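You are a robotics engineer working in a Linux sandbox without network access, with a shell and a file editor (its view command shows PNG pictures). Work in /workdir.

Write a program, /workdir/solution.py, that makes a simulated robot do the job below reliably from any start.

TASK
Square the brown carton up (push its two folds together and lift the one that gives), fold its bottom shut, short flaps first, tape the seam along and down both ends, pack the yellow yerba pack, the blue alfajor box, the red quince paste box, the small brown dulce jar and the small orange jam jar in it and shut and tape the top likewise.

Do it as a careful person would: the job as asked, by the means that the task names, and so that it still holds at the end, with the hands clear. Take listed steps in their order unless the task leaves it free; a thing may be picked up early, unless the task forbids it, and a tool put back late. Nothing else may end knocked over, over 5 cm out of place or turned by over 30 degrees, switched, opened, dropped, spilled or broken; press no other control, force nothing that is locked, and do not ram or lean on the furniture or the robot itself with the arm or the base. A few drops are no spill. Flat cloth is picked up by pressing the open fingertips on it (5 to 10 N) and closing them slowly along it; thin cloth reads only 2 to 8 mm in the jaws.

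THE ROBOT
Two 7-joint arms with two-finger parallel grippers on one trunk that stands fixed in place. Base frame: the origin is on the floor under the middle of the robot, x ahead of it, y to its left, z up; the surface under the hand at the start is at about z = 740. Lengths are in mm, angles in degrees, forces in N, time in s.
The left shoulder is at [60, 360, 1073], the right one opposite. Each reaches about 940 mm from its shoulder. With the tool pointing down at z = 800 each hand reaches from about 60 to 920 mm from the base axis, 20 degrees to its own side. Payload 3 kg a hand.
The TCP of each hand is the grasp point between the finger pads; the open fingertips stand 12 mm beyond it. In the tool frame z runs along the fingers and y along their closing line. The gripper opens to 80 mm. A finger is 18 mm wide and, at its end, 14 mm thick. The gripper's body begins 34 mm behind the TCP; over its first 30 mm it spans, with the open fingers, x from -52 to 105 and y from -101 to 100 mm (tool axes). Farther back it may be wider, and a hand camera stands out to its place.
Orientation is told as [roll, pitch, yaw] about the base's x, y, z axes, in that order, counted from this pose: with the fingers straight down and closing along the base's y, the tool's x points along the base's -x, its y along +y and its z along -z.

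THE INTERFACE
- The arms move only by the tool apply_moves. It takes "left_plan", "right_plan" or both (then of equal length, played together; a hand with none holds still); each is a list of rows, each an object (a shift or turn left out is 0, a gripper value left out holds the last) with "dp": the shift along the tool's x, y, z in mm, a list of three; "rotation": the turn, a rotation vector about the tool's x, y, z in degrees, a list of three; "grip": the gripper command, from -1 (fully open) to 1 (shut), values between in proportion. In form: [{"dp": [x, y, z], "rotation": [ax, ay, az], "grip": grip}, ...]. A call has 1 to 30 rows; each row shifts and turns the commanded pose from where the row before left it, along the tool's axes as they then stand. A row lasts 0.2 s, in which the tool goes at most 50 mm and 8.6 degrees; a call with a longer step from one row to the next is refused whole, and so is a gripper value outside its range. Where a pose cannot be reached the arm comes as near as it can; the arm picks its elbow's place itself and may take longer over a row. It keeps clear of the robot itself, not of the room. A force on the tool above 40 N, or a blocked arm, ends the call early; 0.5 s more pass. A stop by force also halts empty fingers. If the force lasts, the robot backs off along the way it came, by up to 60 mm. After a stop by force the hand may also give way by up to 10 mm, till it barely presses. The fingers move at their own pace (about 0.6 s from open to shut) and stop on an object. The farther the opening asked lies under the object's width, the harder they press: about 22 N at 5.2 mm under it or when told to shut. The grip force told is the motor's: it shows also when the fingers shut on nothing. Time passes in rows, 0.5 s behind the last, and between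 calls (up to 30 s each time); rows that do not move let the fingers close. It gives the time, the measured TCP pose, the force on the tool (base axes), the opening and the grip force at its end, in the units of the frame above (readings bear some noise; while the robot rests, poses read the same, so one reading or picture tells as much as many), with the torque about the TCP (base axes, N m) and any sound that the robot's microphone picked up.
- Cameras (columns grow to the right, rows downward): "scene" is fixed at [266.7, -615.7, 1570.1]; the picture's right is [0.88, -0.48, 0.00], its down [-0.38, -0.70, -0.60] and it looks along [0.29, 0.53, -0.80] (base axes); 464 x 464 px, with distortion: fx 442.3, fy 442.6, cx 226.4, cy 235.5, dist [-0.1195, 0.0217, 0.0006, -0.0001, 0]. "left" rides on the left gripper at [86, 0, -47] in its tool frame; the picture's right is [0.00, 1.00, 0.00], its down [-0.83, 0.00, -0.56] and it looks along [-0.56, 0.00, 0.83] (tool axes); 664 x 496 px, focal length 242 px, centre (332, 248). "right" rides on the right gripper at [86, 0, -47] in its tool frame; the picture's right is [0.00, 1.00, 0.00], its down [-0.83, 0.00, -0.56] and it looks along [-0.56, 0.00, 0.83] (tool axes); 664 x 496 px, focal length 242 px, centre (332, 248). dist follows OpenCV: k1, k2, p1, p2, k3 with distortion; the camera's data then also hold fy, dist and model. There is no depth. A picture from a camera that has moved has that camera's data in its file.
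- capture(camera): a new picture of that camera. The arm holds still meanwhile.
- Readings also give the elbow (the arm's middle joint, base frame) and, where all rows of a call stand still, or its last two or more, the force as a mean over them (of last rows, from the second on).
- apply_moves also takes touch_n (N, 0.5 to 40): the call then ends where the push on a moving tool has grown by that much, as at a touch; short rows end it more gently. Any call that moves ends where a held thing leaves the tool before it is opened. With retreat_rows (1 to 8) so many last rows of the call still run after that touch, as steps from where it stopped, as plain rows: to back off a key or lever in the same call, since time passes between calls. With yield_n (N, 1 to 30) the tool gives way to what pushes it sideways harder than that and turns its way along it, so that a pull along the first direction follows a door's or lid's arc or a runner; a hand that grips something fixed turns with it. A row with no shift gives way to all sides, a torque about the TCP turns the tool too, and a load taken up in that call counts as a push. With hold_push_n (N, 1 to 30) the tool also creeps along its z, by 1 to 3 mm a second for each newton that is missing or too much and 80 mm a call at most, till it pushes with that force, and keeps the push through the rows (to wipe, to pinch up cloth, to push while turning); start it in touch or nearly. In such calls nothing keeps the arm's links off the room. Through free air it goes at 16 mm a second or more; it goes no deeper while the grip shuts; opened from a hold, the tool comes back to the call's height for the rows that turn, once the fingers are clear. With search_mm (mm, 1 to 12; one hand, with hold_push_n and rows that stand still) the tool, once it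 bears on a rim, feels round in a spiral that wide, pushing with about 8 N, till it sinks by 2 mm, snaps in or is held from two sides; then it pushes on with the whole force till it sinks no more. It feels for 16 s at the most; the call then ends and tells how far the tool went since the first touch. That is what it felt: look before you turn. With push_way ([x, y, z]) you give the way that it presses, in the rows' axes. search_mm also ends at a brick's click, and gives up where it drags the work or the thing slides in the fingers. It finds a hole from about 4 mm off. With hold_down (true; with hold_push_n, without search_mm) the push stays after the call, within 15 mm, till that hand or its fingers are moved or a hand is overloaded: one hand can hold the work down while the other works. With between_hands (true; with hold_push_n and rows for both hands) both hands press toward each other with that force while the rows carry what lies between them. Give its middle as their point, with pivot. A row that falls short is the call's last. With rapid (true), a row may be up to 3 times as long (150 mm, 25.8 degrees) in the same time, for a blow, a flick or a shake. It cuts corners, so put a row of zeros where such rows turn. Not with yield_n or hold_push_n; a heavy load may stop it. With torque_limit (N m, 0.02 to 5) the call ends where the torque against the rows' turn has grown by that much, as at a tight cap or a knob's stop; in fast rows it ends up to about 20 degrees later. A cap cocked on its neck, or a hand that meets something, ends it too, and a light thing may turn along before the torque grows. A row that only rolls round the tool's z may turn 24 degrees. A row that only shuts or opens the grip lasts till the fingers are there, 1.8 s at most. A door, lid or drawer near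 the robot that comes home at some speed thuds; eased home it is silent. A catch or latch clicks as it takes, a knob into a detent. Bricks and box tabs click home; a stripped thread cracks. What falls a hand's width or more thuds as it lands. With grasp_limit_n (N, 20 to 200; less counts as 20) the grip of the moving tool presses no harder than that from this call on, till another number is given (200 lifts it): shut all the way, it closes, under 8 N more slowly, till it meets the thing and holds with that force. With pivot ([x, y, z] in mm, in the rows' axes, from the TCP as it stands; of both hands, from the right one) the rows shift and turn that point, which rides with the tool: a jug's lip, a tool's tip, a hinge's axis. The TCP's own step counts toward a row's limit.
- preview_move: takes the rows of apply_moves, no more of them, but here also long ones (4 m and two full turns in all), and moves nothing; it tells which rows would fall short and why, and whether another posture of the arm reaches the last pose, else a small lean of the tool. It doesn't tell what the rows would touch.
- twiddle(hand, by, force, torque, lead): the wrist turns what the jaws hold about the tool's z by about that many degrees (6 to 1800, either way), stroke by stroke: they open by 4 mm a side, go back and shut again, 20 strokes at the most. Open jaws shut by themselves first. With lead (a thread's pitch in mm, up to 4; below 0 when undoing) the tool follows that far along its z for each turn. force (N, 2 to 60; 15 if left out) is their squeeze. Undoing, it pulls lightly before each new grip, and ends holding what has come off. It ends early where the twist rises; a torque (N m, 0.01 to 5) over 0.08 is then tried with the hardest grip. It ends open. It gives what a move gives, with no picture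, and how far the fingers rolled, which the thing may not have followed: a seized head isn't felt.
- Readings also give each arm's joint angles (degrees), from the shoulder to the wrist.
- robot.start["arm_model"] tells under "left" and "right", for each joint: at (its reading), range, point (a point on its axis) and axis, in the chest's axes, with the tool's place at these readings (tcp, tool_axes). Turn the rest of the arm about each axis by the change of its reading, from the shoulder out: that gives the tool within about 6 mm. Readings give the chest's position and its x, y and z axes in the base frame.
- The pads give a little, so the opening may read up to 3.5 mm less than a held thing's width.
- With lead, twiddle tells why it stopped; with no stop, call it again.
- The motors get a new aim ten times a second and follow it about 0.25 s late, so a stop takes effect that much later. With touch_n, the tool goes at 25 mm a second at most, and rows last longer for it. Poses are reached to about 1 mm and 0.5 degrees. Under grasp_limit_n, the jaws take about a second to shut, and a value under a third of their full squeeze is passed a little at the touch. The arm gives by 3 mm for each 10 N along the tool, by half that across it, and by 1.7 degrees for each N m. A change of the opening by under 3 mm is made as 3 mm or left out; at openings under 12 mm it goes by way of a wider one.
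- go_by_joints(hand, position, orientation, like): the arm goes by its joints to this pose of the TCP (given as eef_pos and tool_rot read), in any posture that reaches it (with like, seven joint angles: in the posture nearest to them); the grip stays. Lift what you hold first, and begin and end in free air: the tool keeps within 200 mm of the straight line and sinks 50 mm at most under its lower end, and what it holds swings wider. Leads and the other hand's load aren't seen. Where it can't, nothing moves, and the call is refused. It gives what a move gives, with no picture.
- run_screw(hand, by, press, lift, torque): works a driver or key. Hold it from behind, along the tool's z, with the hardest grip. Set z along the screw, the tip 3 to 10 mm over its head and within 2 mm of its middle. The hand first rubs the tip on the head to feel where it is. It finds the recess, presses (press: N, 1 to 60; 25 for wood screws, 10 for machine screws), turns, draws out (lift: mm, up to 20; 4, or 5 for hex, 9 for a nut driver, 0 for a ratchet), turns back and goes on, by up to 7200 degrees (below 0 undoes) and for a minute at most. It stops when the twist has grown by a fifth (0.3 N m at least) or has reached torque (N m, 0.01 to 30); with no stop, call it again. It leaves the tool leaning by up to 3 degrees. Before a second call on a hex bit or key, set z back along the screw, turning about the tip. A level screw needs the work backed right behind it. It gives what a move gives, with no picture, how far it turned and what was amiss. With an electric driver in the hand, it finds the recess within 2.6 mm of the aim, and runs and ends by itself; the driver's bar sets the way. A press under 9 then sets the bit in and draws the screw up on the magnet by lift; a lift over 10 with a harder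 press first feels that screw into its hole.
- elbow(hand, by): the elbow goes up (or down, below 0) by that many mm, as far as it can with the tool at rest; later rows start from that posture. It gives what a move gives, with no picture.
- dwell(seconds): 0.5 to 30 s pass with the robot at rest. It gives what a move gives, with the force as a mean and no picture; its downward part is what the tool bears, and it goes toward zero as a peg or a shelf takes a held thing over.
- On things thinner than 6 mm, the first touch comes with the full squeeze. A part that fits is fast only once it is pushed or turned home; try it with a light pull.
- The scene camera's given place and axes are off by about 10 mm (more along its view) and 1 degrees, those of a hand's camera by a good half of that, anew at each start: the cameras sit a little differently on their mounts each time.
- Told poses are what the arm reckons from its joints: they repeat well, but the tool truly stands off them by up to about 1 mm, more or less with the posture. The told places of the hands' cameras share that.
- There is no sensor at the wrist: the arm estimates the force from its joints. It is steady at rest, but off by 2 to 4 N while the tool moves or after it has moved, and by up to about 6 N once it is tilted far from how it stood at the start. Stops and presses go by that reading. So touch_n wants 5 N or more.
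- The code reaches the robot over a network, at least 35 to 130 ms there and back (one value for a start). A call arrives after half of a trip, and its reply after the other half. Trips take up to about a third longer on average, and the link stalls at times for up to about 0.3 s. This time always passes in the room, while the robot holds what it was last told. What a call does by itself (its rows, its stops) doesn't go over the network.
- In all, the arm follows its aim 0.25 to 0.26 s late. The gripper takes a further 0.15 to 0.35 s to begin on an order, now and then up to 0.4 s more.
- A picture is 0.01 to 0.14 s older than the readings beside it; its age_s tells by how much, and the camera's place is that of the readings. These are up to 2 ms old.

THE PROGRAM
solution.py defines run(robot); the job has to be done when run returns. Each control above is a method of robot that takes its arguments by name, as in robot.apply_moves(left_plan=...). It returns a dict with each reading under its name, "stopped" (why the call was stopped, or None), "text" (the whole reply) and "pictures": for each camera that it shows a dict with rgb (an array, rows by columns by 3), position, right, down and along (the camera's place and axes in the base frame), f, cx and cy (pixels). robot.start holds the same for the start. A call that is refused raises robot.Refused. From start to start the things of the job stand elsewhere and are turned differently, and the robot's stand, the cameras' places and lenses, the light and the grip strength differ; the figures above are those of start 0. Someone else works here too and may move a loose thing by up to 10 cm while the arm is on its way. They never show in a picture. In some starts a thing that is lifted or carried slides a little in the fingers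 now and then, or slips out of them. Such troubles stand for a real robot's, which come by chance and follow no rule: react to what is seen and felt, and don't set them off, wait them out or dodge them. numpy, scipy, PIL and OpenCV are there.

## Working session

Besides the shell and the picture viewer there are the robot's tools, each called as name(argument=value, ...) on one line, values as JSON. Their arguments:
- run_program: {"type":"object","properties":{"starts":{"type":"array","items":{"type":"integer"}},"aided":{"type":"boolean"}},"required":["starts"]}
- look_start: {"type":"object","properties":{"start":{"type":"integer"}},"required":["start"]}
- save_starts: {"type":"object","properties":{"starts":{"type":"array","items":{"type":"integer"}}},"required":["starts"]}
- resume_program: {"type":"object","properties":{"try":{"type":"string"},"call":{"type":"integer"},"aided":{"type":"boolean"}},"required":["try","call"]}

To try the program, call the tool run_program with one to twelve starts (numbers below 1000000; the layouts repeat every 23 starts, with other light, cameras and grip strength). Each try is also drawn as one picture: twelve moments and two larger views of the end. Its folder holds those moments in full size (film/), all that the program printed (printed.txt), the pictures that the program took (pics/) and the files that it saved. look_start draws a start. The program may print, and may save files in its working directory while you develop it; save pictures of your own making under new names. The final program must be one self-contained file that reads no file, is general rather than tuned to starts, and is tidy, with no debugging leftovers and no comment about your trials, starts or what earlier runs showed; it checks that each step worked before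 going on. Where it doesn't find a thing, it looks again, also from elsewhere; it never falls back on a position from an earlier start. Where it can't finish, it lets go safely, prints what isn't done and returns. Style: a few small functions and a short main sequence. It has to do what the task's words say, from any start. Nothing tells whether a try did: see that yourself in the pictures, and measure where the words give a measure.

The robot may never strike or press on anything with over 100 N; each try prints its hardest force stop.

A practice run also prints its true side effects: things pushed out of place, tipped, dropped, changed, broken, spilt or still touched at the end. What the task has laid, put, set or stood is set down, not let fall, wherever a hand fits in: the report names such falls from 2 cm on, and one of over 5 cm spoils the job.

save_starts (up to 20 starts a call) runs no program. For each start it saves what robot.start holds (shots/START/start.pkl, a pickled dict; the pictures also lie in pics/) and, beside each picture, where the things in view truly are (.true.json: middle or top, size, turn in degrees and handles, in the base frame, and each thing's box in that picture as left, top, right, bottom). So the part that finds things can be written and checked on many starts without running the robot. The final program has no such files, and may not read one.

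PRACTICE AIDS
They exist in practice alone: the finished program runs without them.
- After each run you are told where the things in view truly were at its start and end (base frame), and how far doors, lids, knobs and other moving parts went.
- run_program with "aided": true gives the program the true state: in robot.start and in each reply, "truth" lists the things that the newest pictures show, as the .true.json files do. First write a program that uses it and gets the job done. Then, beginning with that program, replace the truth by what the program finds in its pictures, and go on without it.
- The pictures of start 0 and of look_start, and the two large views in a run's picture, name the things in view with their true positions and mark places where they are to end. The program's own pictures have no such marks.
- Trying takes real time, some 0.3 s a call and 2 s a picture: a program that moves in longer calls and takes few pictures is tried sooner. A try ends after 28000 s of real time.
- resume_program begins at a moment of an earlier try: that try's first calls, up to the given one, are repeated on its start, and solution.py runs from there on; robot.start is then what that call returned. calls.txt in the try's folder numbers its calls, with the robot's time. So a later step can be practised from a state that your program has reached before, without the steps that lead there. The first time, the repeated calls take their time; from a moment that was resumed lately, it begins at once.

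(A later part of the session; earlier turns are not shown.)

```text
start 21: the program ran to its end; ended at 1040 s after 592 calls; force stops 0; side effects: none; picture: runs/079_start21/film.png
truly, at the start (base frame, mm): brown carton middle [669.0, -41.0, 742.0], turned -96.0 degrees; yellow yerba pack middle [826.0, 294.0, 775.0], turned 8.0 degrees; brown carton inside top [625.0, -37.0, 823.0], turned -96.0 degrees; blue alfajor box middle [813.0, 385.0, 771.0], turned 8.0 degrees; red quince paste box middle [846.0, 160.0, 767.0], turned 8.0 degrees; small brown dulce jar middle [786.0, 212.0, 779.0], turned 8.0 degrees; small orange jam jar middle [888.0, 227.0, 779.0], turned 8.0 degrees; brown carton back bottom flap middle [563.0, -191.0, 751.0], turned to 0.0 degrees (shut 90.0, open 0.0); brown carton front bottom flap middle [578.0, -32.0, 742.0], turned to 0.0 degrees (shut 90.0, open 0.0); brown carton back wall middle [654.0, -200.0, 751.0], turned to 178.0 degrees (shut 90.0, open 0.0); brown carton left bottom flap middle [586.0, 7.0, 748.0], turned to 0.0 degrees (shut 90.0, open 0.0); brown carton left wall middle [673.0, -1.0, 748.0], turned to 2.0 degrees (shut 90.0, open 0.0); brown carton back top flap middle [745.0, -209.0, 751.0], turned to 0.0 degrees (shut 90.0, open 0.0); brown carton front top flap middle [760.0, -50.0, 742.0], turned to 0.0 degrees (shut 90.0, open 0.0); brown carton left top flap middle [760.0, -9.0, 748.0], turned to 0.0 degrees (shut 90.0, open 0.0); green parts tray middle [828.0, 281.0, 746.0], turned 8.0 degrees
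truly, at the end (base frame, mm): brown carton middle [568.0, -106.0, 792.0], turned 23.0 degrees; brown carton right top flap middle [676.0, -149.0, 839.0], turned to 89.9 degrees (shut 90.0, open 0.0); brown carton left top flap middle [526.0, -213.0, 839.0], turned to 89.9 degrees (shut 90.0, open 0.0); brown carton front top flap middle [584.0, -143.0, 843.0], turned to 90.2 degrees (shut 90.0, open 0.0); brown carton back top flap middle [618.0, -218.0, 843.0], turned to 90.2 degrees (shut 90.0, open 0.0); brown carton right wall middle [713.0, -133.0, 792.0], turned to 89.7 degrees (shut 90.0, open 0.0); brown carton left wall middle [489.0, -229.0, 792.0], turned to 89.7 degrees (shut 90.0, open 0.0); brown carton back wall middle [634.0, -256.0, 792.0], turned to 90.3 degrees (shut 90.0, open 0.0); red tape gun middle [713.0, -454.0, 769.0], turned -21.0 degrees; green parts tray middle [828.0, 281.0, 746.0], turned 8.0 degrees
truly, parts that move: brown carton back bottom flap turns from 90 (shut) to 0 (open) degrees: 0 at the start, 0 to 90.3 on the way, 90 at the end; brown carton front bottom flap turns from 90 (shut) to 0 (open) degrees: 0 at the start, -0.1 to 90.3 on the way, 90 at the end; brown carton back wall turns from 90 (shut) to 0 (open) degrees: 178 at the start, 45.8 to 178 on the way, 90.3 at the end; brown carton left bottom flap turns from 90 (shut) to 0 (open) degrees: 0 at the start, 0 to 163.8 on the way, 89.7 at the end; brown carton left wall turns from 90 (shut) to 0 (open) degrees: 2 at the start, 2 to 134.2 on the way, 89.7 at the end; brown carton back top flap turns from 90 (shut) to 0 (open) degrees: 0 at the start, -66.6 to 90.2 on the way, 90.2 at the end; brown carton front top flap turns from 90 (shut) to 0 (open) degrees: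 0 at the start, -65 to 90.2 on the way, 90.2 at the end; brown carton left top flap turns from 90 (shut) to 0 (open) degrees: 0 at the start, -0.7 to 98.6 on the way, 89.9 at the end
all done 592 1414

start 24: the program ran to its end; ended at 835 s after 523 calls; force stops 0; side effects: none; picture: runs/079_start24/film.png
truly, at the start (base frame, mm): brown carton middle [747.0, -172.0, 742.0], turned -112.0 degrees; yellow yerba pack middle [738.0, 192.0, 775.0], turned 65.0 degrees; brown carton inside top [706.0, -156.0, 823.0], turned -112.0 degrees; blue alfajor box middle [654.0, 231.0, 771.0], turned 65.0 degrees; red quince paste box middle [860.0, 136.0, 767.0], turned 65.0 degrees; small brown dulce jar middle [784.0, 114.0, 779.0], turned 65.0 degrees; small orange jam jar middle [828.0, 208.0, 779.0], turned 65.0 degrees; green parts tray middle [749.0, 187.0, 746.0], turned 65.0 degrees; brown carton back bottom flap middle [603.0, -287.0, 751.0], turned to 0.0 degrees (shut 90.0, open 0.0); brown carton back wall middle [688.0, -321.0, 751.0], turned to 178.0 degrees (shut 90.0, open 0.0); brown carton front bottom flap middle [663.0, -138.0, 742.0], turned to 0.0 degrees (shut 90.0, open 0.0); brown carton left bottom flap middle [681.0, -103.0, 748.0], turned to 0.0 degrees (shut 90.0, open 0.0); brown carton back top flap middle [773.0, -355.0, 751.0], turned to 0.0 degrees (shut 90.0, open 0.0); brown carton left wall middle [762.0, -135.0, 748.0], turned to 2.0 degrees (shut 90.0, open 0.0)
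truly, at the end (base frame, mm): brown carton middle [592.0, -85.0, 871.0], turned -165.0 degrees; yellow yerba pack middle [738.0, 192.0, 775.0], turned 65.0 degrees; brown carton inside top [614.0, -164.0, 916.0], turned -165.0 degrees; blue alfajor box middle [654.0, 231.0, 771.0], turned 65.0 degrees; red quince paste box middle [860.0, 136.0, 767.0], turned 65.0 degrees; small brown dulce jar middle [784.0, 114.0, 779.0], turned 65.0 degrees; small orange jam jar middle [828.0, 208.0, 779.0], turned 65.0 degrees; brown carton front bottom flap middle [603.0, -124.0, 922.0], turned to 90.3 degrees (shut 90.0, open 0.0); brown carton right bottom flap middle [535.0, -185.0, 918.0], turned to 90.0 degrees (shut 90.0, open 0.0); brown carton left bottom flap middle [692.0, -142.0, 918.0], turned to 90.0 degrees (shut 90.0, open 0.0); brown carton back bottom flap middle [624.0, -204.0, 922.0], turned to 90.2 degrees (shut 90.0, open 0.0); brown carton back wall middle [635.0, -243.0, 871.0], turned to 90.4 degrees (shut 90.0, open 0.0); brown carton right wall middle [496.0, -196.0, 871.0], turned to 89.6 degrees (shut 90.0, open 0.0); brown carton left wall middle [731.0, -132.0, 871.0], turned to 89.6 degrees (shut 90.0, open 0.0); brown carton front top flap middle [593.0, -85.0, 780.0], turned to 0.1 degrees (shut 90.0, open 0.0); brown carton back top flap middle [634.0, -242.0, 780.0], turned to 1.3 degrees (shut 90.0, open 0.0)
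truly, parts that move: brown carton back bottom flap turns from 90 (shut) to 0 (open) degrees: 0 at the start, 0 to 90.2 on the way, 90.2 at the end; brown carton back wall turns from 90 (shut) to 0 (open) degrees: 178 at the start, 46 to 178 on the way, 90.4 at the end; brown carton front bottom flap turns from 90 (shut) to 0 (open) degrees: 0 at the start, -0.2 to 90.3 on the way, 90.3 at the end; brown carton left bottom flap turns from 90 (shut) to 0 (open) degrees: 0 at the start, 0 to 161.9 on the way, 90 at the end; brown carton back top flap turns from 90 (shut) to 0 (open) degrees: 0 at the start, -0.4 to 2.6 on the way, 1.3 at the end; brown carton left wall turns from 90 (shut) to 0 (open) degrees: 2 at the start, 2 to 134 on the way, 89.6 at the end; brown carton right wall turns from 90 (shut) to 0 (open) degrees: 2 at the start, 2 to 89.8 on the way, 89.6 at the end; brown carton right bottom flap turns from 90 (shut) to 0 (open) degrees: -0 at the start, -0 to 163.2 on the way, 90 at the end
Trying to tape the bottom: the tape does not run along the seam and down both ends.
Trying to tape the bottom: the tape does not run along the seam and down both ends.
Trying to tape the bottom: the tape does not run along the seam and down both ends.
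Trying to tape the bottom: the tape does not run along the seam and down both ends.
failed at tape the bottom 520 Trouble('gave up')

start 23: the program ran to its end; ended at 1246 s after 727 calls; force stops 0; side effects: none; picture: runs/079_start23/film.png
truly, at the start (base frame, mm): brown carton middle [521.0, -183.0, 742.0], turned -124.0 degrees; yellow yerba pack middle [627.0, 173.0, 775.0], turned 76.0 degrees; brown carton inside top [484.0, -158.0, 823.0], turned -124.0 degrees; blue alfajor box middle [538.0, 196.0, 771.0], turned 76.0 degrees; red quince paste box middle [758.0, 140.0, 767.0], turned 76.0 degrees; small brown dulce jar middle [687.0, 104.0, 779.0], turned 76.0 degrees; small orange jam jar middle [712.0, 205.0, 779.0], turned 76.0 degrees; green parts tray middle [640.0, 170.0, 746.0], turned 76.0 degrees; brown carton back wall middle [432.0, -316.0, 751.0], turned to 178.0 degrees (shut 90.0, open 0.0); brown carton back bottom flap middle [356.0, -265.0, 751.0], turned to 0.0 degrees (shut 90.0, open 0.0); brown carton left wall middle [543.0, -149.0, 748.0], turned to 2.0 degrees (shut 90.0, open 0.0); brown carton back top flap middle [508.0, -366.0, 751.0], turned to 0.0 degrees (shut 90.0, open 0.0); brown carton front bottom flap middle [445.0, -132.0, 742.0], turned to 0.0 degrees (shut 90.0, open 0.0); brown carton left bottom flap middle [471.0, -101.0, 748.0], turned to 0.0 degrees (shut 90.0, open 0.0); brown carton right wall middle [410.0, -349.0, 745.0], turned to 2.0 degrees (shut 90.0, open 0.0); brown carton front top flap middle [597.0, -233.0, 742.0], turned to 0.0 degrees (shut 90.0, open 0.0)
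truly, at the end (base frame, mm): brown carton middle [496.0, -103.0, 792.0], turned 35.0 degrees; brown carton right top flap middle [610.0, -124.0, 839.0], turned to 90.0 degrees (shut 90.0, open 0.0); brown carton left top flap middle [476.0, -216.0, 839.0], turned to 90.0 degrees (shut 90.0, open 0.0); brown carton front top flap middle [519.0, -137.0, 843.0], turned to 90.3 degrees (shut 90.0, open 0.0); brown carton back top flap middle [567.0, -203.0, 843.0], turned to 90.2 degrees (shut 90.0, open 0.0); brown carton left wall middle [443.0, -240.0, 792.0], turned to 89.3 degrees (shut 90.0, open 0.0); brown carton right wall middle [643.0, -101.0, 792.0], turned to 89.3 degrees (shut 90.0, open 0.0); brown carton back wall middle [591.0, -237.0, 792.0], turned to 90.7 degrees (shut 90.0, open 0.0); red tape gun middle [510.0, -540.0, 769.0], turned -11.0 degrees; green parts tray middle [640.0, 170.0, 746.0], turned 76.0 degrees; carton leaflet middle [813.0, -251.0, 873.0], turned -93.0 degrees
truly, parts that move: brown carton back wall turns from 90 (shut) to 0 (open) degrees: 178 at the start, 45.7 to 178 on the way, 90.7 at the end; brown carton back bottom flap turns from 90 (shut) to 0 (open) degrees: 0 at the start, 0 to 90.2 on the way, 90 at the end; brown carton left wall turns from 90 (shut) to 0 (open) degrees: 2 at the start, 2 to 134.3 on the way, 89.3 at the end; brown carton back top flap turns from 90 (shut) to 0 (open) degrees: 0 at the start, -66 to 90.3 on the way, 90.2 at the end; brown carton front bottom flap turns from 90 (shut) to 0 (open) degrees: 0 at the start, -0.1 to 90.3 on the way, 90 at the end; brown carton left bottom flap turns from 90 (shut) to 0 (open) degrees: 0 at the start, 0 to 162.3 on the way, 89.7 at the end; brown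 carton right wall turns from 90 (shut) to 0 (open) degrees: 2 at the start, 2 to 134.3 on the way, 89.3 at the end; brown carton front top flap turns from 90 (shut) to 0 (open) degrees: 0 at the start, -65.2 to 90.3 on the way, 90.3 at the end
Trying to tape the bottom: a place is out of reach.
Trying to tape the top: the tape does not run along the seam and down both ends.
all done 727 1529

start 25: the program ran to its end; ended at 1140 s after 712 calls; force stops 0; side effects: none; picture: runs/079_start25/film.png
truly, at the start (base frame, mm): brown carton middle [560.0, -235.0, 742.0], turned -90.0 degrees; yellow yerba pack middle [721.0, 64.0, 775.0], turned -112.0 degrees; brown carton inside top [515.0, -235.0, 823.0], turned -90.0 degrees; blue alfajor box middle [806.0, 29.0, 771.0], turned -112.0 degrees; red quince paste box middle [596.0, 115.0, 767.0], turned -112.0 degrees; small brown dulce jar middle [671.0, 140.0, 779.0], turned -112.0 degrees; small orange jam jar middle [632.0, 44.0, 779.0], turned -112.0 degrees; brown carton left bottom flap middle [473.0, -195.0, 748.0], turned to 0.0 degrees (shut 90.0, open 0.0); brown carton front bottom flap middle [469.0, -235.0, 742.0], turned to 0.0 degrees (shut 90.0, open 0.0); brown carton left wall middle [560.0, -195.0, 748.0], turned to 2.0 degrees (shut 90.0, open 0.0); green parts tray middle [709.0, 69.0, 746.0], turned -112.0 degrees; brown carton back bottom flap middle [469.0, -395.0, 751.0], turned to 0.0 degrees (shut 90.0, open 0.0); brown carton back wall middle [560.0, -395.0, 751.0], turned to 178.0 degrees (shut 90.0, open 0.0); brown carton left top flap middle [647.0, -195.0, 748.0], turned to 0.0 degrees (shut 90.0, open 0.0); brown carton front top flap middle [651.0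, -235.0, 742.0], turned to 0.0 degrees (shut 90.0, open 0.0); brown carton back top flap middle [651.0, -395.0, 751.0], turned to 0.0 degrees (shut 90.0, open 0.0)
truly, at the end (base frame, mm): brown carton middle [535.0, -147.0, 792.0], turned 28.0 degrees; brown carton right top flap middle [646.0, -181.0, 839.0], turned to 89.8 degrees (shut 90.0, open 0.0); brown carton left top flap middle [502.0, -257.0, 839.0], turned to 89.8 degrees (shut 90.0, open 0.0); brown carton front top flap middle [554.0, -183.0, 843.0], turned to 90.1 degrees (shut 90.0, open 0.0); brown carton back top flap middle [593.0, -255.0, 843.0], turned to 90.0 degrees (shut 90.0, open 0.0); brown carton left wall middle [466.0, -276.0, 792.0], turned to 89.6 degrees (shut 90.0, open 0.0); brown carton right wall middle [681.0, -162.0, 792.0], turned to 89.6 degrees (shut 90.0, open 0.0); brown carton back wall middle [613.0, -291.0, 792.0], turned to 90.4 degrees (shut 90.0, open 0.0); green parts tray middle [709.0, 69.0, 746.0], turned -112.0 degrees; red tape gun middle [576.0, -632.0, 769.0], turned 1.0 degrees
truly, parts that move: brown carton left bottom flap turns from 90 (shut) to 0 (open) degrees: 0 at the start, 0 to 161.8 on the way, 89.7 at the end; brown carton front bottom flap turns from 90 (shut) to 0 (open) degrees: 0 at the start, -0.1 to 90.2 on the way, 90 at the end; brown carton left wall turns from 90 (shut) to 0 (open) degrees: 2 at the start, 2 to 134.1 on the way, 89.6 at the end; brown carton back bottom flap turns from 90 (shut) to 0 (open) degrees: 0 at the start, 0 to 90.1 on the way, 90 at the end; brown carton back wall turns from 90 (shut) to 0 (open) degrees: 178 at the start, 45.9 to 178 on the way, 90.4 at the end; brown carton left top flap turns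 from 90 (shut) to 0 (open) degrees: 0 at the start, 0 to 99.4 on the way, 89.8 at the end; brown carton front top flap turns from 90 (shut) to 0 (open) degrees: 0 at the start, -64.1 to 90.1 on the way, 90.1 at the end; brown carton back top flap turns from 90 (shut) to 0 (open) degrees: 0 at the start, -66.7 to 90.1 on the way, 90 at the end
Trying to pack the alfajor box: stopped in row 6 (left hand): the held thing left the tool; the commanded pose is now the measured one.
Trying to pack the quince box: stopped in row 4 (left hand): the held thing left the tool; the commanded pose is now the measured one.
all done 712 1355

start 7: the program ran to its end; ended at 559 s after 429 calls; force stops 4, the hardest at 53 N; side effects: none; picture: runs/079_start7/film.png
truly, at the start (base frame, mm): brown carton middle [621.0, -280.0, 742.0], turned -86.0 degrees; yellow yerba pack middle [667.0, 82.0, 775.0], turned -128.0 degrees; brown carton inside top [577.0, -284.0, 823.0], turned -86.0 degrees; blue alfajor box middle [739.0, 25.0, 771.0], turned -128.0 degrees; red quince paste box middle [561.0, 166.0, 767.0], turned -128.0 degrees; small brown dulce jar middle [640.0, 169.0, 779.0], turned -128.0 degrees; small orange jam jar middle [576.0, 88.0, 779.0], turned -128.0 degrees; brown carton back bottom flap middle [542.0, -447.0, 751.0], turned to 0.0 degrees (shut 90.0, open 0.0); brown carton front bottom flap middle [530.0, -287.0, 742.0], turned to 0.0 degrees (shut 90.0, open 0.0); brown carton back wall middle [633.0, -440.0, 751.0], turned to 178.0 degrees (shut 90.0, open 0.0); brown carton left bottom flap middle [531.0, -247.0, 748.0], turned to 0.0 degrees (shut 90.0, open 0.0); brown carton left wall middle [618.0, -240.0, 748.0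], turned to 2.0 degrees (shut 90.0, open 0.0); brown carton back top flap middle [725.0, -433.0, 751.0], turned to 0.0 degrees (shut 90.0, open 0.0); brown carton front top flap middle [712.0, -273.0, 742.0], turned to 0.0 degrees (shut 90.0, open 0.0); brown carton left top flap middle [705.0, -234.0, 748.0], turned to 0.0 degrees (shut 90.0, open 0.0); red tape gun middle [670.0, -659.0, 769.0], turned 22.0 degrees
truly, at the end (base frame, mm): brown carton middle [529.0, -111.0, 871.0], turned -154.0 degrees; yellow yerba pack middle [667.0, 82.0, 775.0], turned -128.0 degrees; brown carton inside top [565.0, -184.0, 916.0], turned -154.0 degrees; blue alfajor box middle [739.0, 25.0, 771.0], turned -128.0 degrees; red quince paste box middle [561.0, 166.0, 767.0], turned -128.0 degrees; small brown dulce jar middle [640.0, 169.0, 779.0], turned -128.0 degrees; small orange jam jar middle [576.0, 88.0, 779.0], turned -128.0 degrees; brown carton front bottom flap middle [532.0, -117.0, 962.0], turned to 9.6 degrees (shut 90.0, open 0.0); brown carton back bottom flap middle [596.0, -253.0, 962.0], turned to 8.6 degrees (shut 90.0, open 0.0); brown carton left bottom flap middle [637.0, -148.0, 924.0], turned to 81.4 degrees (shut 90.0, open 0.0); brown carton right bottom flap middle [491.0, -221.0, 921.0], turned to 86.4 degrees (shut 90.0, open 0.0); brown carton back wall middle [599.0, -259.0, 871.0], turned to 91.2 degrees (shut 90.0, open 0.0); brown carton right wall middle [454.0, -239.0, 871.0], turned to 88.8 degrees (shut 90.0, open 0.0); brown carton back top flap middle [598.0, -258.0, 780.0], turned to 0.8 degrees (shut 90.0, open 0.0); brown carton front top flap middle [529.0, -112.0, 780.0], turned to 1.4 degrees (shut 90.0, open 0.0); green parts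 tray middle [656.0, 90.0, 746.0], turned -128.0 degrees
truly, parts that move: brown carton back bottom flap turns from 90 (shut) to 0 (open) degrees: 0 at the start, 0 to 21.1 on the way, 8.6 at the end; brown carton front bottom flap turns from 90 (shut) to 0 (open) degrees: 0 at the start, -0.4 to 22.7 on the way, 9.6 at the end; brown carton back wall turns from 90 (shut) to 0 (open) degrees: 178 at the start, 45.8 to 178 on the way, 91.2 at the end; brown carton left bottom flap turns from 90 (shut) to 0 (open) degrees: 0 at the start, 0 to 155.5 on the way, 81.4 at the end; brown carton left wall turns from 90 (shut) to 0 (open) degrees: 2 at the start, 2 to 134.2 on the way, 88.8 at the end; brown carton back top flap turns from 90 (shut) to 0 (open) degrees: 0 at the start, -0.1 to 4.1 on the way, 0.8 at the end; brown carton front top flap turns from 90 (shut) to 0 (open) degrees: 0 at the start, -1.6 to 1.7 on the way, 1.4 at the end; brown carton left top flap turns from 90 (shut) to 0 (open) degrees: 0 at the start, 0 to 0 on the way, -0 at the end
Trying to fold the long bottom flaps: stopped in row 13 (left hand): the force on the tool passed its limit at 51 N (the readings are from after the stop); the commanded pose is now the measured one.
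Trying to fold the long bottom flaps: stopped in row 13 (left hand): the force on the tool passed its limit at 48 N (the readings are from after the stop); the commanded pose is now the measured one.
Trying to fold the long bottom flaps: stopped in row 13 (left hand): the force on the tool passed its limit at 53 N (the readings are from after the stop); the commanded pose is now the measured one.
Trying to fold the long bottom flaps: stopped in row 13 (left hand): the force on the tool passed its limit at 49 N (the readings are from after the stop); the commanded pose is now the measured one.
failed at fold the long bottom flaps 426 Trouble('gave up')

start 8: the program ran to its end; ended at 1072 s after 646 calls; force stops 0; side effects: none; picture: runs/079_start8/film.png
truly, at the start (base frame, mm): brown carton middle [495.0, -171.0, 742.0], turned -89.0 degrees; yellow yerba pack middle [616.0, 177.0, 775.0], turned 124.0 degrees; brown carton inside top [450.0, -172.0, 823.0], turned -89.0 degrees; blue alfajor box middle [540.0, 125.0, 771.0], turned 124.0 degrees; red quince paste box middle [728.0, 252.0, 767.0], turned 124.0 degrees; small brown dulce jar middle [707.0, 175.0, 779.0], turned 124.0 degrees; small orange jam jar middle [650.0, 262.0, 779.0], turned 124.0 degrees; green parts tray middle [627.0, 184.0, 746.0], turned 124.0 degrees; brown carton back wall middle [497.0, -331.0, 751.0], turned to 178.0 degrees (shut 90.0, open 0.0); brown carton left wall middle [494.0, -131.0, 748.0], turned to 2.0 degrees (shut 90.0, open 0.0); brown carton back bottom flap middle [405.0, -332.0, 751.0], turned to 0.0 degrees (shut 90.0, open 0.0); brown carton front bottom flap middle [403.0, -172.0, 742.0], turned to 0.0 degrees (shut 90.0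, open 0.0); brown carton left bottom flap middle [407.0, -132.0, 748.0], turned to 0.0 degrees (shut 90.0, open 0.0); brown carton back top flap middle [588.0, -330.0, 751.0], turned to 0.0 degrees (shut 90.0, open 0.0); brown carton front top flap middle [586.0, -170.0, 742.0], turned to 0.0 degrees (shut 90.0, open 0.0); brown carton left top flap middle [582.0, -130.0, 748.0], turned to 0.0 degrees (shut 90.0, open 0.0)
truly, at the end (base frame, mm): brown carton middle [494.0, -89.0, 792.0], turned 35.0 degrees; brown carton right top flap middle [608.0, -110.0, 839.0], turned to 89.8 degrees (shut 90.0, open 0.0); brown carton left top flap middle [474.0, -201.0, 839.0], turned to 89.8 degrees (shut 90.0, open 0.0); brown carton front top flap middle [517.0, -122.0, 843.0], turned to 90.1 degrees (shut 90.0, open 0.0); brown carton back top flap middle [565.0, -189.0, 843.0], turned to 90.1 degrees (shut 90.0, open 0.0); brown carton right wall middle [641.0, -86.0, 792.0], turned to 89.3 degrees (shut 90.0, open 0.0); brown carton left wall middle [441.0, -225.0, 792.0], turned to 89.3 degrees (shut 90.0, open 0.0); brown carton back wall middle [588.0, -222.0, 792.0], turned to 90.7 degrees (shut 90.0, open 0.0); green parts tray middle [627.0, 184.0, 746.0], turned 124.0 degrees; red tape gun middle [579.0, -530.0, 769.0], turned 7.0 degrees
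truly, parts that move: brown carton back wall turns from 90 (shut) to 0 (open) degrees: 178 at the start, 45.9 to 178 on the way, 90.7 at the end; brown carton left wall turns from 90 (shut) to 0 (open) degrees: 2 at the start, 2 to 134.1 on the way, 89.3 at the end; brown carton back bottom flap turns from 90 (shut) to 0 (open) degrees: 0 at the start, 0 to 90.2 on the way, 90 at the end; brown carton front bottom flap turns from 90 (shut) to 0 (open) degrees: 0 at the start, -0.1 to 90.3 on the way, 90 at the end; brown carton left bottom flap turns from 90 (shut) to 0 (open) degrees: 0 at the start, 0 to 163.2 on the way, 89.7 at the end; brown carton back top flap turns from 90 (shut) to 0 (open) degrees: 0 at the start, -66.6 to 90.1 on the way, 90.1 at the end; brown carton front top flap turns from 90 (shut) to 0 (open) degrees: 0 at the start, -64.8 to 90.1 on the way, 90.1 at the end; brown carton left top flap turns from 90 (shut) to 0 (open) degrees: 0 at the start, -0.1 to 100.1 on the way, 89.8 at the end
all done 646 1284

start 11: the program ran to its end; ended at 1030 s after 592 calls; force stops 0; side effects: none; picture: runs/079_start11/film.png
truly, at the start (base frame, mm): brown carton middle [736.0, -260.0, 742.0], turned -91.0 degrees; yellow yerba pack middle [755.0, 106.0, 775.0], turned -8.0 degrees; brown carton inside top [692.0, -259.0, 823.0], turned -91.0 degrees; blue alfajor box middle [767.0, 197.0, 771.0], turned -8.0 degrees; red quince paste box middle [737.0, -28.0, 767.0], turned -8.0 degrees; small brown dulce jar middle [693.0, 38.0, 779.0], turned -8.0 degrees; small orange jam jar middle [796.0, 25.0, 779.0], turned -8.0 degrees; brown carton front bottom flap middle [645.0, -258.0, 742.0], turned to 0.0 degrees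 (shut 90.0, open 0.0); brown carton left bottom flap middle [650.0, -218.0, 748.0], turned to 0.0 degrees (shut 90.0, open 0.0); brown carton back bottom flap middle [641.0, -417.0, 751.0], turned to 0.0 degrees (shut 90.0, open 0.0); brown carton left wall middle [737.0, -220.0, 748.0], turned to 2.0 degrees (shut 90.0, open 0.0); brown carton back wall middle [732.0, -420.0, 751.0], turned to 178.0 degrees (shut 90.0, open 0.0); brown carton left top flap middle [825.0, -222.0, 748.0], turned to 0.0 degrees (shut 90.0, open 0.0); brown carton front top flap middle [828.0, -262.0, 742.0], turned to 0.0 degrees (shut 90.0, open 0.0); green parts tray middle [753.0, 93.0, 746.0], turned -8.0 degrees; brown carton back top flap middle [823.0, -422.0, 751.0], turned to 0.0 degrees (shut 90.0, open 0.0)
truly, at the end (base frame, mm): brown carton middle [522.0, -139.0, 792.0], turned 31.0 degrees; brown carton left top flap middle [495.0, -249.0, 839.0], turned to 89.8 degrees (shut 90.0, open 0.0); brown carton right top flap middle [636.0, -168.0, 839.0], turned to 89.8 degrees (shut 90.0, open 0.0); brown carton back top flap middle [588.0, -243.0, 843.0], turned to 90.0 degrees (shut 90.0, open 0.0); brown carton front top flap middle [543.0, -174.0, 843.0], turned to 90.1 degrees (shut 90.0, open 0.0); brown carton left wall middle [461.0, -271.0, 792.0], turned to 88.7 degrees (shut 90.0, open 0.0); brown carton right wall middle [670.0, -146.0, 792.0], turned to 88.7 degrees (shut 90.0, open 0.0); brown carton back wall middle [609.0, -278.0, 792.0], turned to 91.3 degrees (shut 90.0, open 0.0); green parts tray middle [753.0, 93.0, 746.0], turned -8.0 degrees; red tape gun middle [661.0, -668.0, 769.0], turned -12.0 degrees
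truly, parts that move: brown carton front bottom flap turns from 90 (shut) to 0 (open) degrees: 0 at the start, -0.4 to 90.3 on the way, 90 at the end; brown carton left bottom flap turns from 90 (shut) to 0 (open) degrees: 0 at the start, 0 to 162.6 on the way, 89.7 at the end; brown carton back bottom flap turns from 90 (shut) to 0 (open) degrees: 0 at the start, 0 to 90.2 on the way, 90 at the end; brown carton left wall turns from 90 (shut) to 0 (open) degrees: 2 at the start, 2 to 134.1 on the way, 88.7 at the end; brown carton back wall turns from 90 (shut) to 0 (open) degrees: 178 at the start, 45.9 to 178 on the way, 91.3 at the end; brown carton left top flap turns from 90 (shut) to 0 (open) degrees: 0 at the start, 0 to 99.5 on the way, 89.8 at the end; brown carton front top flap turns from 90 (shut) to 0 (open) degrees: 0 at the start, -63.8 to 90.1 on the way, 90.1 at the end; brown carton back top flap turns from 90 (shut) to 0 (open) degrees: 0 at the start, -66.2 to 90 on the way, 90 at the end
all done 592 1246

start 35: the program ran to its end; ended at 1173 s after 705 calls; force stops 0; side effects: none; picture: runs/079_start35/film.png
truly, at the start (base frame, mm): brown carton middle [560.0, -135.0, 742.0], turned -90.0 degrees; yellow yerba pack middle [735.0, 174.0, 775.0], turned 170.0 degrees; brown carton inside top [515.0, -135.0, 823.0], turned -90.0 degrees; blue alfajor box middle [718.0, 84.0, 771.0], turned 170.0 degrees; red quince paste box middle [759.0, 307.0, 767.0], turned 170.0 degrees; small brown dulce jar middle [799.0, 239.0, 779.0], turned 170.0 degrees; small orange jam jar middle [697.0, 257.0, 779.0], turned 170.0 degrees; brown carton back top flap middle [651.0, -295.0, 751.0], turned to 0.0 degrees (shut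 90.0, open 0.0); brown carton back wall middle [560.0, -295.0, 751.0], turned to 178.0 degrees (shut 90.0, open 0.0); brown carton front top flap middle [651.0, -135.0, 742.0], turned to 0.0 degrees (shut 90.0, open 0.0); brown carton left top flap middle [647.0, -95.0, 748.0], turned to 0.0 degrees (shut 90.0, open 0.0); brown carton left wall middle [560.0, -95.0, 748.0], turned to 2.0 degrees (shut 90.0, open 0.0); green parts tray middle [737.0, 187.0, 746.0], turned 170.0 degrees; brown carton back bottom flap middle [469.0, -295.0, 751.0], turned to 0.0 degrees (shut 90.0, open 0.0); brown carton front bottom flap middle [469.0, -135.0, 742.0], turned to 0.0 degrees (shut 90.0, open 0.0); brown carton left bottom flap middle [473.0, -95.0, 748.0], turned to 0.0 degrees (shut 90.0, open 0.0)
truly, at the end (base frame, mm): brown carton middle [494.0, -78.0, 792.0], turned 35.0 degrees; brown carton left top flap middle [475.0, -190.0, 839.0], turned to 89.9 degrees (shut 90.0, open 0.0); brown carton right top flap middle [609.0, -98.0, 839.0], turned to 89.9 degrees (shut 90.0, open 0.0); brown carton back top flap middle [567.0, -177.0, 843.0], turned to 90.1 degrees (shut 90.0, open 0.0); brown carton front top flap middle [517.0, -112.0, 843.0], turned to 90.2 degrees (shut 90.0, open 0.0); brown carton left wall middle [442.0, -214.0, 792.0], turned to 88.8 degrees (shut 90.0, open 0.0); brown carton right wall middle [642.0, -75.0, 792.0], turned to 88.8 degrees (shut 90.0, open 0.0); brown carton back wall middle [590.0, -211.0, 792.0], turned to 91.2 degrees (shut 90.0, open 0.0); green parts tray middle [737.0, 187.0, 746.0], turned 170.0 degrees; red tape gun middle [579.0, -533.0, 769.0], turned 0.0 degrees
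truly, parts that move: brown carton back top flap turns from 90 (shut) to 0 (open) degrees: 0 at the start, -67.2 to 90.1 on the way, 90.1 at the end; brown carton back wall turns from 90 (shut) to 0 (open) degrees: 178 at the start, 45.7 to 178 on the way, 91.2 at the end; brown carton front top flap turns from 90 (shut) to 0 (open) degrees: 0 at the start, -65.2 to 90.2 on the way, 90.2 at the end; brown carton left top flap turns from 90 (shut) to 0 (open) degrees: 0 at the start, 0 to 99.1 on the way, 89.9 at the end; brown carton left wall turns from 90 (shut) to 0 (open) degrees: 2 at the start, 2 to 134.3 on the way, 88.8 at the end; brown carton back bottom flap turns from 90 (shut) to 0 (open) degrees: 0 at the start, 0 to 90.2 on the way, 90 at the end; brown carton front bottom flap turns from 90 (shut) to 0 (open) degrees: 0 at the start, 0 to 90.3 on the way, 90 at the end; brown carton left bottom flap turns from 90 (shut) to 0 (open) degrees: 0 at the start, 0 to 164 on the way, 89.7 at the end
Trying to tape the top: stopped in row 5 (right hand): the held thing left the tool; the commanded pose is now the measured one.
all done 705 1447

start 36: the program ran to its end; ended at 1020 s after 587 calls; force stops 0; side effects: none; picture: runs/079_start36/film.png
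truly, at the start (base frame, mm): brown carton middle [645.0, -177.0, 742.0], turned -79.0 degrees; yellow yerba pack middle [752.0, 158.0, 775.0], turned -121.0 degrees; brown carton inside top [601.0, -185.0, 823.0], turned -79.0 degrees; blue alfajor box middle [831.0, 111.0, 771.0], turned -121.0 degrees; red quince paste box middle [636.0, 227.0, 767.0], turned -121.0 degrees; small brown dulce jar middle [714.0, 241.0, 779.0], turned -121.0 degrees; small orange jam jar middle [661.0, 152.0, 779.0], turned -121.0 degrees; brown carton front bottom flap middle [555.0, -194.0, 742.0], turned to 0.0 degrees (shut 90.0, open 0.0); brown carton left bottom flap middle [551.0, -154.0, 748.0], turned to 0.0 degrees (shut 90.0, open 0.0); brown carton back bottom flap middle [586.0, -351.0, 751.0], turned to 0.0 degrees (shut 90.0, open 0.0); brown carton left wall middle [637.0, -137.0, 748.0], turned to 2.0 degrees (shut 90.0, open 0.0); brown carton back wall middle [675.0, -333.0, 751.0], turned to 178.0 degrees (shut 90.0, open 0.0); brown carton left top flap middle [723.0, -120.0, 748.0], turned to 0.0 degrees (shut 90.0, open 0.0); brown carton front top flap middle [734.0, -159.0, 742.0], turned to 0.0 degrees (shut 90.0, open 0.0); brown carton back top flap middle [765.0, -316.0, 751.0], turned to 0.0 degrees (shut 90.0, open 0.0); green parts tray middle [741.0, 165.0, 746.0], turned -121.0 degrees
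truly, at the end (base frame, mm): brown carton middle [545.0, -116.0, 792.0], turned 26.0 degrees; brown carton right top flap middle [655.0, -153.0, 839.0], turned to 89.8 degrees (shut 90.0, open 0.0); brown carton left top flap middle [509.0, -224.0, 839.0], turned to 89.8 degrees (shut 90.0, open 0.0); brown carton front top flap middle [563.0, -152.0, 843.0], turned to 90.1 degrees (shut 90.0, open 0.0); brown carton back top flap middle [601.0, -225.0, 843.0], turned to 90.0 degrees (shut 90.0, open 0.0); brown carton right wall middle [691.0, -135.0, 792.0], turned to 89.2 degrees (shut 90.0, open 0.0); brown carton left wall middle [473.0, -242.0, 792.0], turned to 89.2 degrees (shut 90.0, open 0.0); brown carton back wall middle [619.0, -262.0, 792.0], turned to 90.8 degrees (shut 90.0, open 0.0); green parts tray middle [741.0, 165.0, 746.0], turned -121.0 degrees; red tape gun middle [644.0, -627.0, 769.0], turned -2.0 degrees
truly, parts that move: brown carton front bottom flap turns from 90 (shut) to 0 (open) degrees: 0 at the start, 0 to 90.3 on the way, 90 at the end; brown carton left bottom flap turns from 90 (shut) to 0 (open) degrees: 0 at the start, 0 to 162.9 on the way, 89.7 at the end; brown carton back bottom flap turns from 90 (shut) to 0 (open) degrees: 0 at the start, 0 to 90.2 on the way, 90 at the end; brown carton left wall turns from 90 (shut) to 0 (open) degrees: 2 at the start, 2 to 134.1 on the way, 89.2 at the end; brown carton back wall turns from 90 (shut) to 0 (open) degrees: 178 at the start, 45.9 to 178 on the way, 90.8 at the end; brown carton left top flap turns from 90 (shut) to 0 (open) degrees: 0 at the start, -0.6 to 99.5 on the way, 89.8 at the end; brown carton front top flap turns from 90 (shut) to 0 (open) degrees: 0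 at the start, -64.7 to 90.1 on the way, 90.1 at the end; brown carton back top flap turns from 90 (shut) to 0 (open) degrees: 0 at the start, -66.5 to 90.1 on the way, 90 at the end
all done 587 1336
```

```bash
cd /workdir/runs; echo 7; awk '/STEP 3/,/RETRY/' 079_start7/log.txt | grep -E "^F|^V|SITE|STEP|TROU|lr" | cut -c1-170; echo; echo 24; grep -E "^V tape|^L|^F.*carton" 079_start24/log.txt | tail -12 | cut -c1-150; echo; echo 23;  grep -E -B3 "RETRY" 079_start23/log.txt | cut -c1-170; grep -E "^V tape|^L|SITE" 079_start23/log.txt | tr '\n' ' '; echo; echo 40; grep -E -B7 -m2 "RETRY" 079_start40/log.txt | cut -c1-330; grep -h "^V edge" 07[89]_*/log.txt | awk '{print $3}' | sort -n | head -3; for d in 07[689]_*; do echo -n "$(awk '/STEP 4/,/DONE 4/' $d/log.txt | grep -E "^F" | tail -1 | grep -oE "Bl[0-9]+ Br[0-9]+") "; done
```

```text
7
STEP 3 fold the short bottom flaps 291
  292 apply [29,22,2,88,13,63,-64] [-6,-7,-11,124,16,63,-94] lr [0,1,1] [0,1,-1] 79.9 79.9 
  301 apply [17,30,15,83,25,60,-172] [-101,34,92,120,-5,60,-176] lr [1,0,-1] [0,0,1] 79.9 79.9 
  304 apply [16,37,16,89,26,48,-178] [-91,38,77,126,-10,48,-178] lr [-1,0,1] [-1,1,1] 79.9 79.9 
  305 apply [27,47,11,81,19,45,-169] [-73,38,64,129,-17,35,-170] lr [0,-7,1] [1,5,2] 79.9 79.9 
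  306 apply [31,46,6,79,12,49,-163] [-69,32,61,129,-21,37,-165] lr [1,-5,0] [1,5,-1] 79.9 79.9 
  307 apply [20,33,16,81,23,57,-169] [-97,34,91,123,-6,55,-173] lr [0,1,-1] [0,0,0] 79.9 79.9 
  308 apply [20,33,16,81,23,57,-169] [-97,35,91,123,-6,55,-173] lr [0,1,-1] [0,0,0] 79.9 79.9 
  317 apply [23,46,9,49,9,83,-82] [-7,-7,-10,124,15,63,-94] lr [1,0,1] [0,1,0] 79.9 79.9 
F 319 carton [ 639. -252.   80.] [  0.  -0.  97. 155.] [0.79] err [-2.3 -0.7] 0.2 Bb0 Bf0 Bl82 Br87 Tb-0 Tf1 Tl-0 Tr-0 w89
V edge_contrast 1.15
V edge_contrast 0.66
STEP 4 slide it round 319
SITE [ 577. -196.   24.]
  330 apply [32,25,16,87,-7,68,-107] [-7,-7,-10,124,15,63,-94] lr [1,0,1] [0,0,1] 79.9 79.9 
  333 apply [23,23,4,84,14,71,-88] [-5,-20,-6,138,15,61,-88] lr [0,-1,0] [0,1,-1] 79.9 79.9 
F 335 carton [ 572. -195.   24.] [-0. -0. 87. 90.] [0.82] err [-0.7 -2.9] -0.4 Bb0 Bf-0 Bl82 Br87 Tb-0 Tf1 Tl-0 Tr-0 w88
STEP 5 fold the long bottom flaps 335
  336 apply [23,23,4,84,14,71,-88] [-5,-20,-6,138,15,61,-88] lr [0,-1,0] [0,1,-1] 50.0 50.0 
  341 apply [30,5,13,122,23,27,-41] [1,12,-5,104,28,81,-127] lr [2,-1,2] [0,0,1] 50.0 50.0 
  344 apply [24,14,20,126,26,15,-46] [1,17,-4,110,30,71,-132] lr [0,0,1] [-1,-1,0] 50.0 50.0 
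  345 apply [30,22,16,114,18,18,-38] [4,13,-2,115,30,67,-129] lr [-3,8,1] [4,-7,3] 50.0 50.0 stopped in row 13 (left hand): the force on the tool passed its limit at 51 N
TROUBLE ['stops so far: 1, the hardest at 51 N', 'stopped in row 13 (left hand): the force on the tool passed its limit at 51 N (the readings are from after the stop); th

24
F 313 carton [ 608. -165.   15.] [87. 87. 85. 84.] [0.84] err [-0.1 -0.2] 0.3 Bb90 Bf90 Bl90 Br90 Tb1 Tf1 Tl0 Tr-0 w90
L 0 -1.2
F 371 carton [ 610. -165.   15.] [ 87.  87.  62. 804.] [0.82] err [-0.8 -0.4] 0.1 Bb90 Bf90 Bl90 Br90 Tb1 Tf0 Tl0 Tr-0 w90
V tape_shares [1.0, 1.0, 0.21]
F 384 carton [ 610. -165.   15.] [ 87.  87.  60. 804.] [0.82] err [-0.6 -0.5] 0.3 Bb90 Bf90 Bl90 Br90 Tb1 Tf0 Tl0 Tr-0 w90
L 0 -1.3
F 442 carton [ 612. -164.   15.] [87. 87. 83. 84.] [0.84] err [-0.8 -0.4] 0.1 Bb90 Bf90 Bl90 Br90 Tb1 Tf0 Tl0 Tr-0 w90
V tape_shares [1.0, 1.0, 0.29]
F 455 carton [ 612. -164.   15.] [87. 87. 85. 84.] [0.83] err [-0.7 -0.6] 0.1 Bb90 Bf90 Bl90 Br90 Tb1 Tf0 Tl0 Tr-0 w90
L 0 -1.8
F 513 carton [ 614. -163.   15.] [87. 87. 79. 84.] [0.81] err [-0.7 -0.5] -0.1 Bb90 Bf90 Bl90 Br90 Tb1 Tf0 Tl0 Tr-0 w90
V tape_shares [1.0, 1.0, 0.36]

23
  218 apply [39,17,3,103,-1,60,76] l [0,-1,0] [-4,0,-3] 79.9 24.4 
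G 219 [ 1.8 -4.1  0.9] [ 0.5  6.7 -1.9] grip 21.1
  220 apply [-91,17,57,147,-45,9,18] r [0,0,0] [-2,-1,-4] 79.9 21.8 
RETRY 220 a place is out of reach
--
  650 apply [20,16,6,100,15,63,-91] [-6,-26,-3,148,16,56,-87] lr [2,0,-3] [-3,-1,0] 79.9 79.9 
F 652 carton [ 543. -170.   35.] [87. 87. 81. 81.] [0.88] err [-0.3 -0.6] 0.5 Bb90 Bf90 Bl90 Br90 Tb90 Tf90 Tl90 Tr90 w89
V tape_shares [1.0, 1.0, 0.64]
RETRY 652 the tape does not run along the seam and down both ends
SITE [ 521. -182.  -33.] SITE [ 513. -192.   85.] SITE [ 537. -132.   34.] L 0 -0.0 L 0 -1.0 V tape_shares [1.0, 1.0, 1.0] SITE [ 523. -136.   16.] V tape_shares [0.0, 0.0, 0.0] SITE [ 544. -161.   33.] L 0 1.3 V tape_shares [1.0, 1.0, 0.64] L 0 0.8 V tape_shares [1.0, 1.0, 1.0] 
40
  65 go_by right [-2,-1,-1] [-3,0,0] 79.9 79.9 
  66 go_by right [-2,-1,0] [-2,-1,0] 79.9 79.9 
  67 apply [100,36,-77,147,60,41,-24] r [-2,-1,0] [-2,-1,0] 79.9 79.9 
R [0.89]
  70 apply [85,42,-59,143,74,36,-32] r [-2,-1,0] [0,-1,1] 79.9 79.9 
  71 apply [83,43,-56,142,76,36,-34] r [-2,-1,0] [-2,0,2] 79.9 79.9 stopped in row 6 (right hand): the force on the tool passed its limit at 40 N (the readings are from after the stop); the commanded pose is now the me
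TROUBLE ['stops so far: 1, the hardest at 40 N', 'stopped in row 6 (right hand): the force on the tool passed its limit at 40 N (the readings are from after the stop); the commanded pose is now the measured one'] [ 16.  13.  21. 106.  11.  58. -79.] [ 83.  43. -56. 142.  76.  36. -34.] [[153.0, 90.0], [153.0, 90.0]]
RETRY 71 stopped in row 6 (right hand): the force on the tool passed its limit at 40 N (the readings are from after the stop); the commanded pose is now the measured one
--
  609 apply [65,14,-24,113,7,60,-3] [70,-58,-55,160,-46,79,-87] lr [-2,-2,1] [-1,0,0] 79.9 79.9 
R [0.66]
  612 apply [63,20,-22,116,10,52,-5] [73,-50,-66,164,-55,66,-84] lr [-2,-2,0] [0,1,2] 79.9 79.9 
  613 apply [69,28,-18,114,13,46,2] [92,-52,-100,161,-91,40,-67] lr [0,2,3] [2,2,7] 79.9 79.9 
  614 apply [69,28,-18,114,14,46,2] [92,-52,-100,161,-91,40,-67] lr [-1,2,2] [2,2,7] 79.9 79.9 
  615 apply [92,-52,-100,161,-91,40,-67] r [-1,2,2] [2,2,7] 79.9 79.9 
TROUBLE ["right hand out of reach, approached as far as the arm can: row 1 (row 1: the arm would meet the robot's body; short by 8.0 mm and 0.0 degrees)", 'stops so far: 1, the hardest at 40 N'] [ 69.  28. -18. 114.  14.  46.   2.] [  92.  -52. -100.  161.  -91.   40.  -67.] [[153.0, 11.0], [38.0, 11.0]]
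RETRY 615 an arm fell short of its aim
0.66
0.74
0.81
Bl84 Br86 Bl84 Br86 Bl86 Br86 Bl84 Br86 Bl84 Br86  Bl86 Br85 Bl86 Br86 Bl85 Br85 Bl86 Br84 Bl85 Br85 Bl86 Br87 Bl84 Br85 Bl84 Br86 Bl84 Br85 Bl84 Br86 Bl85 Br85 Bl86 Br86 Bl85 Br85 Bl86 Br84 Bl86 Br84 Bl85 Br86 Bl86 Br84 Bl85 Br86 Bl86 Br87 Bl86 Br84 Bl86 Br84 Bl85 Br85 Bl84 Br86 Bl85 Br86 Bl86 Br86 Bl86 Br86 Bl85 Br86 Bl85 Br86 Bl82 Br87 Bl85 Br86 
```

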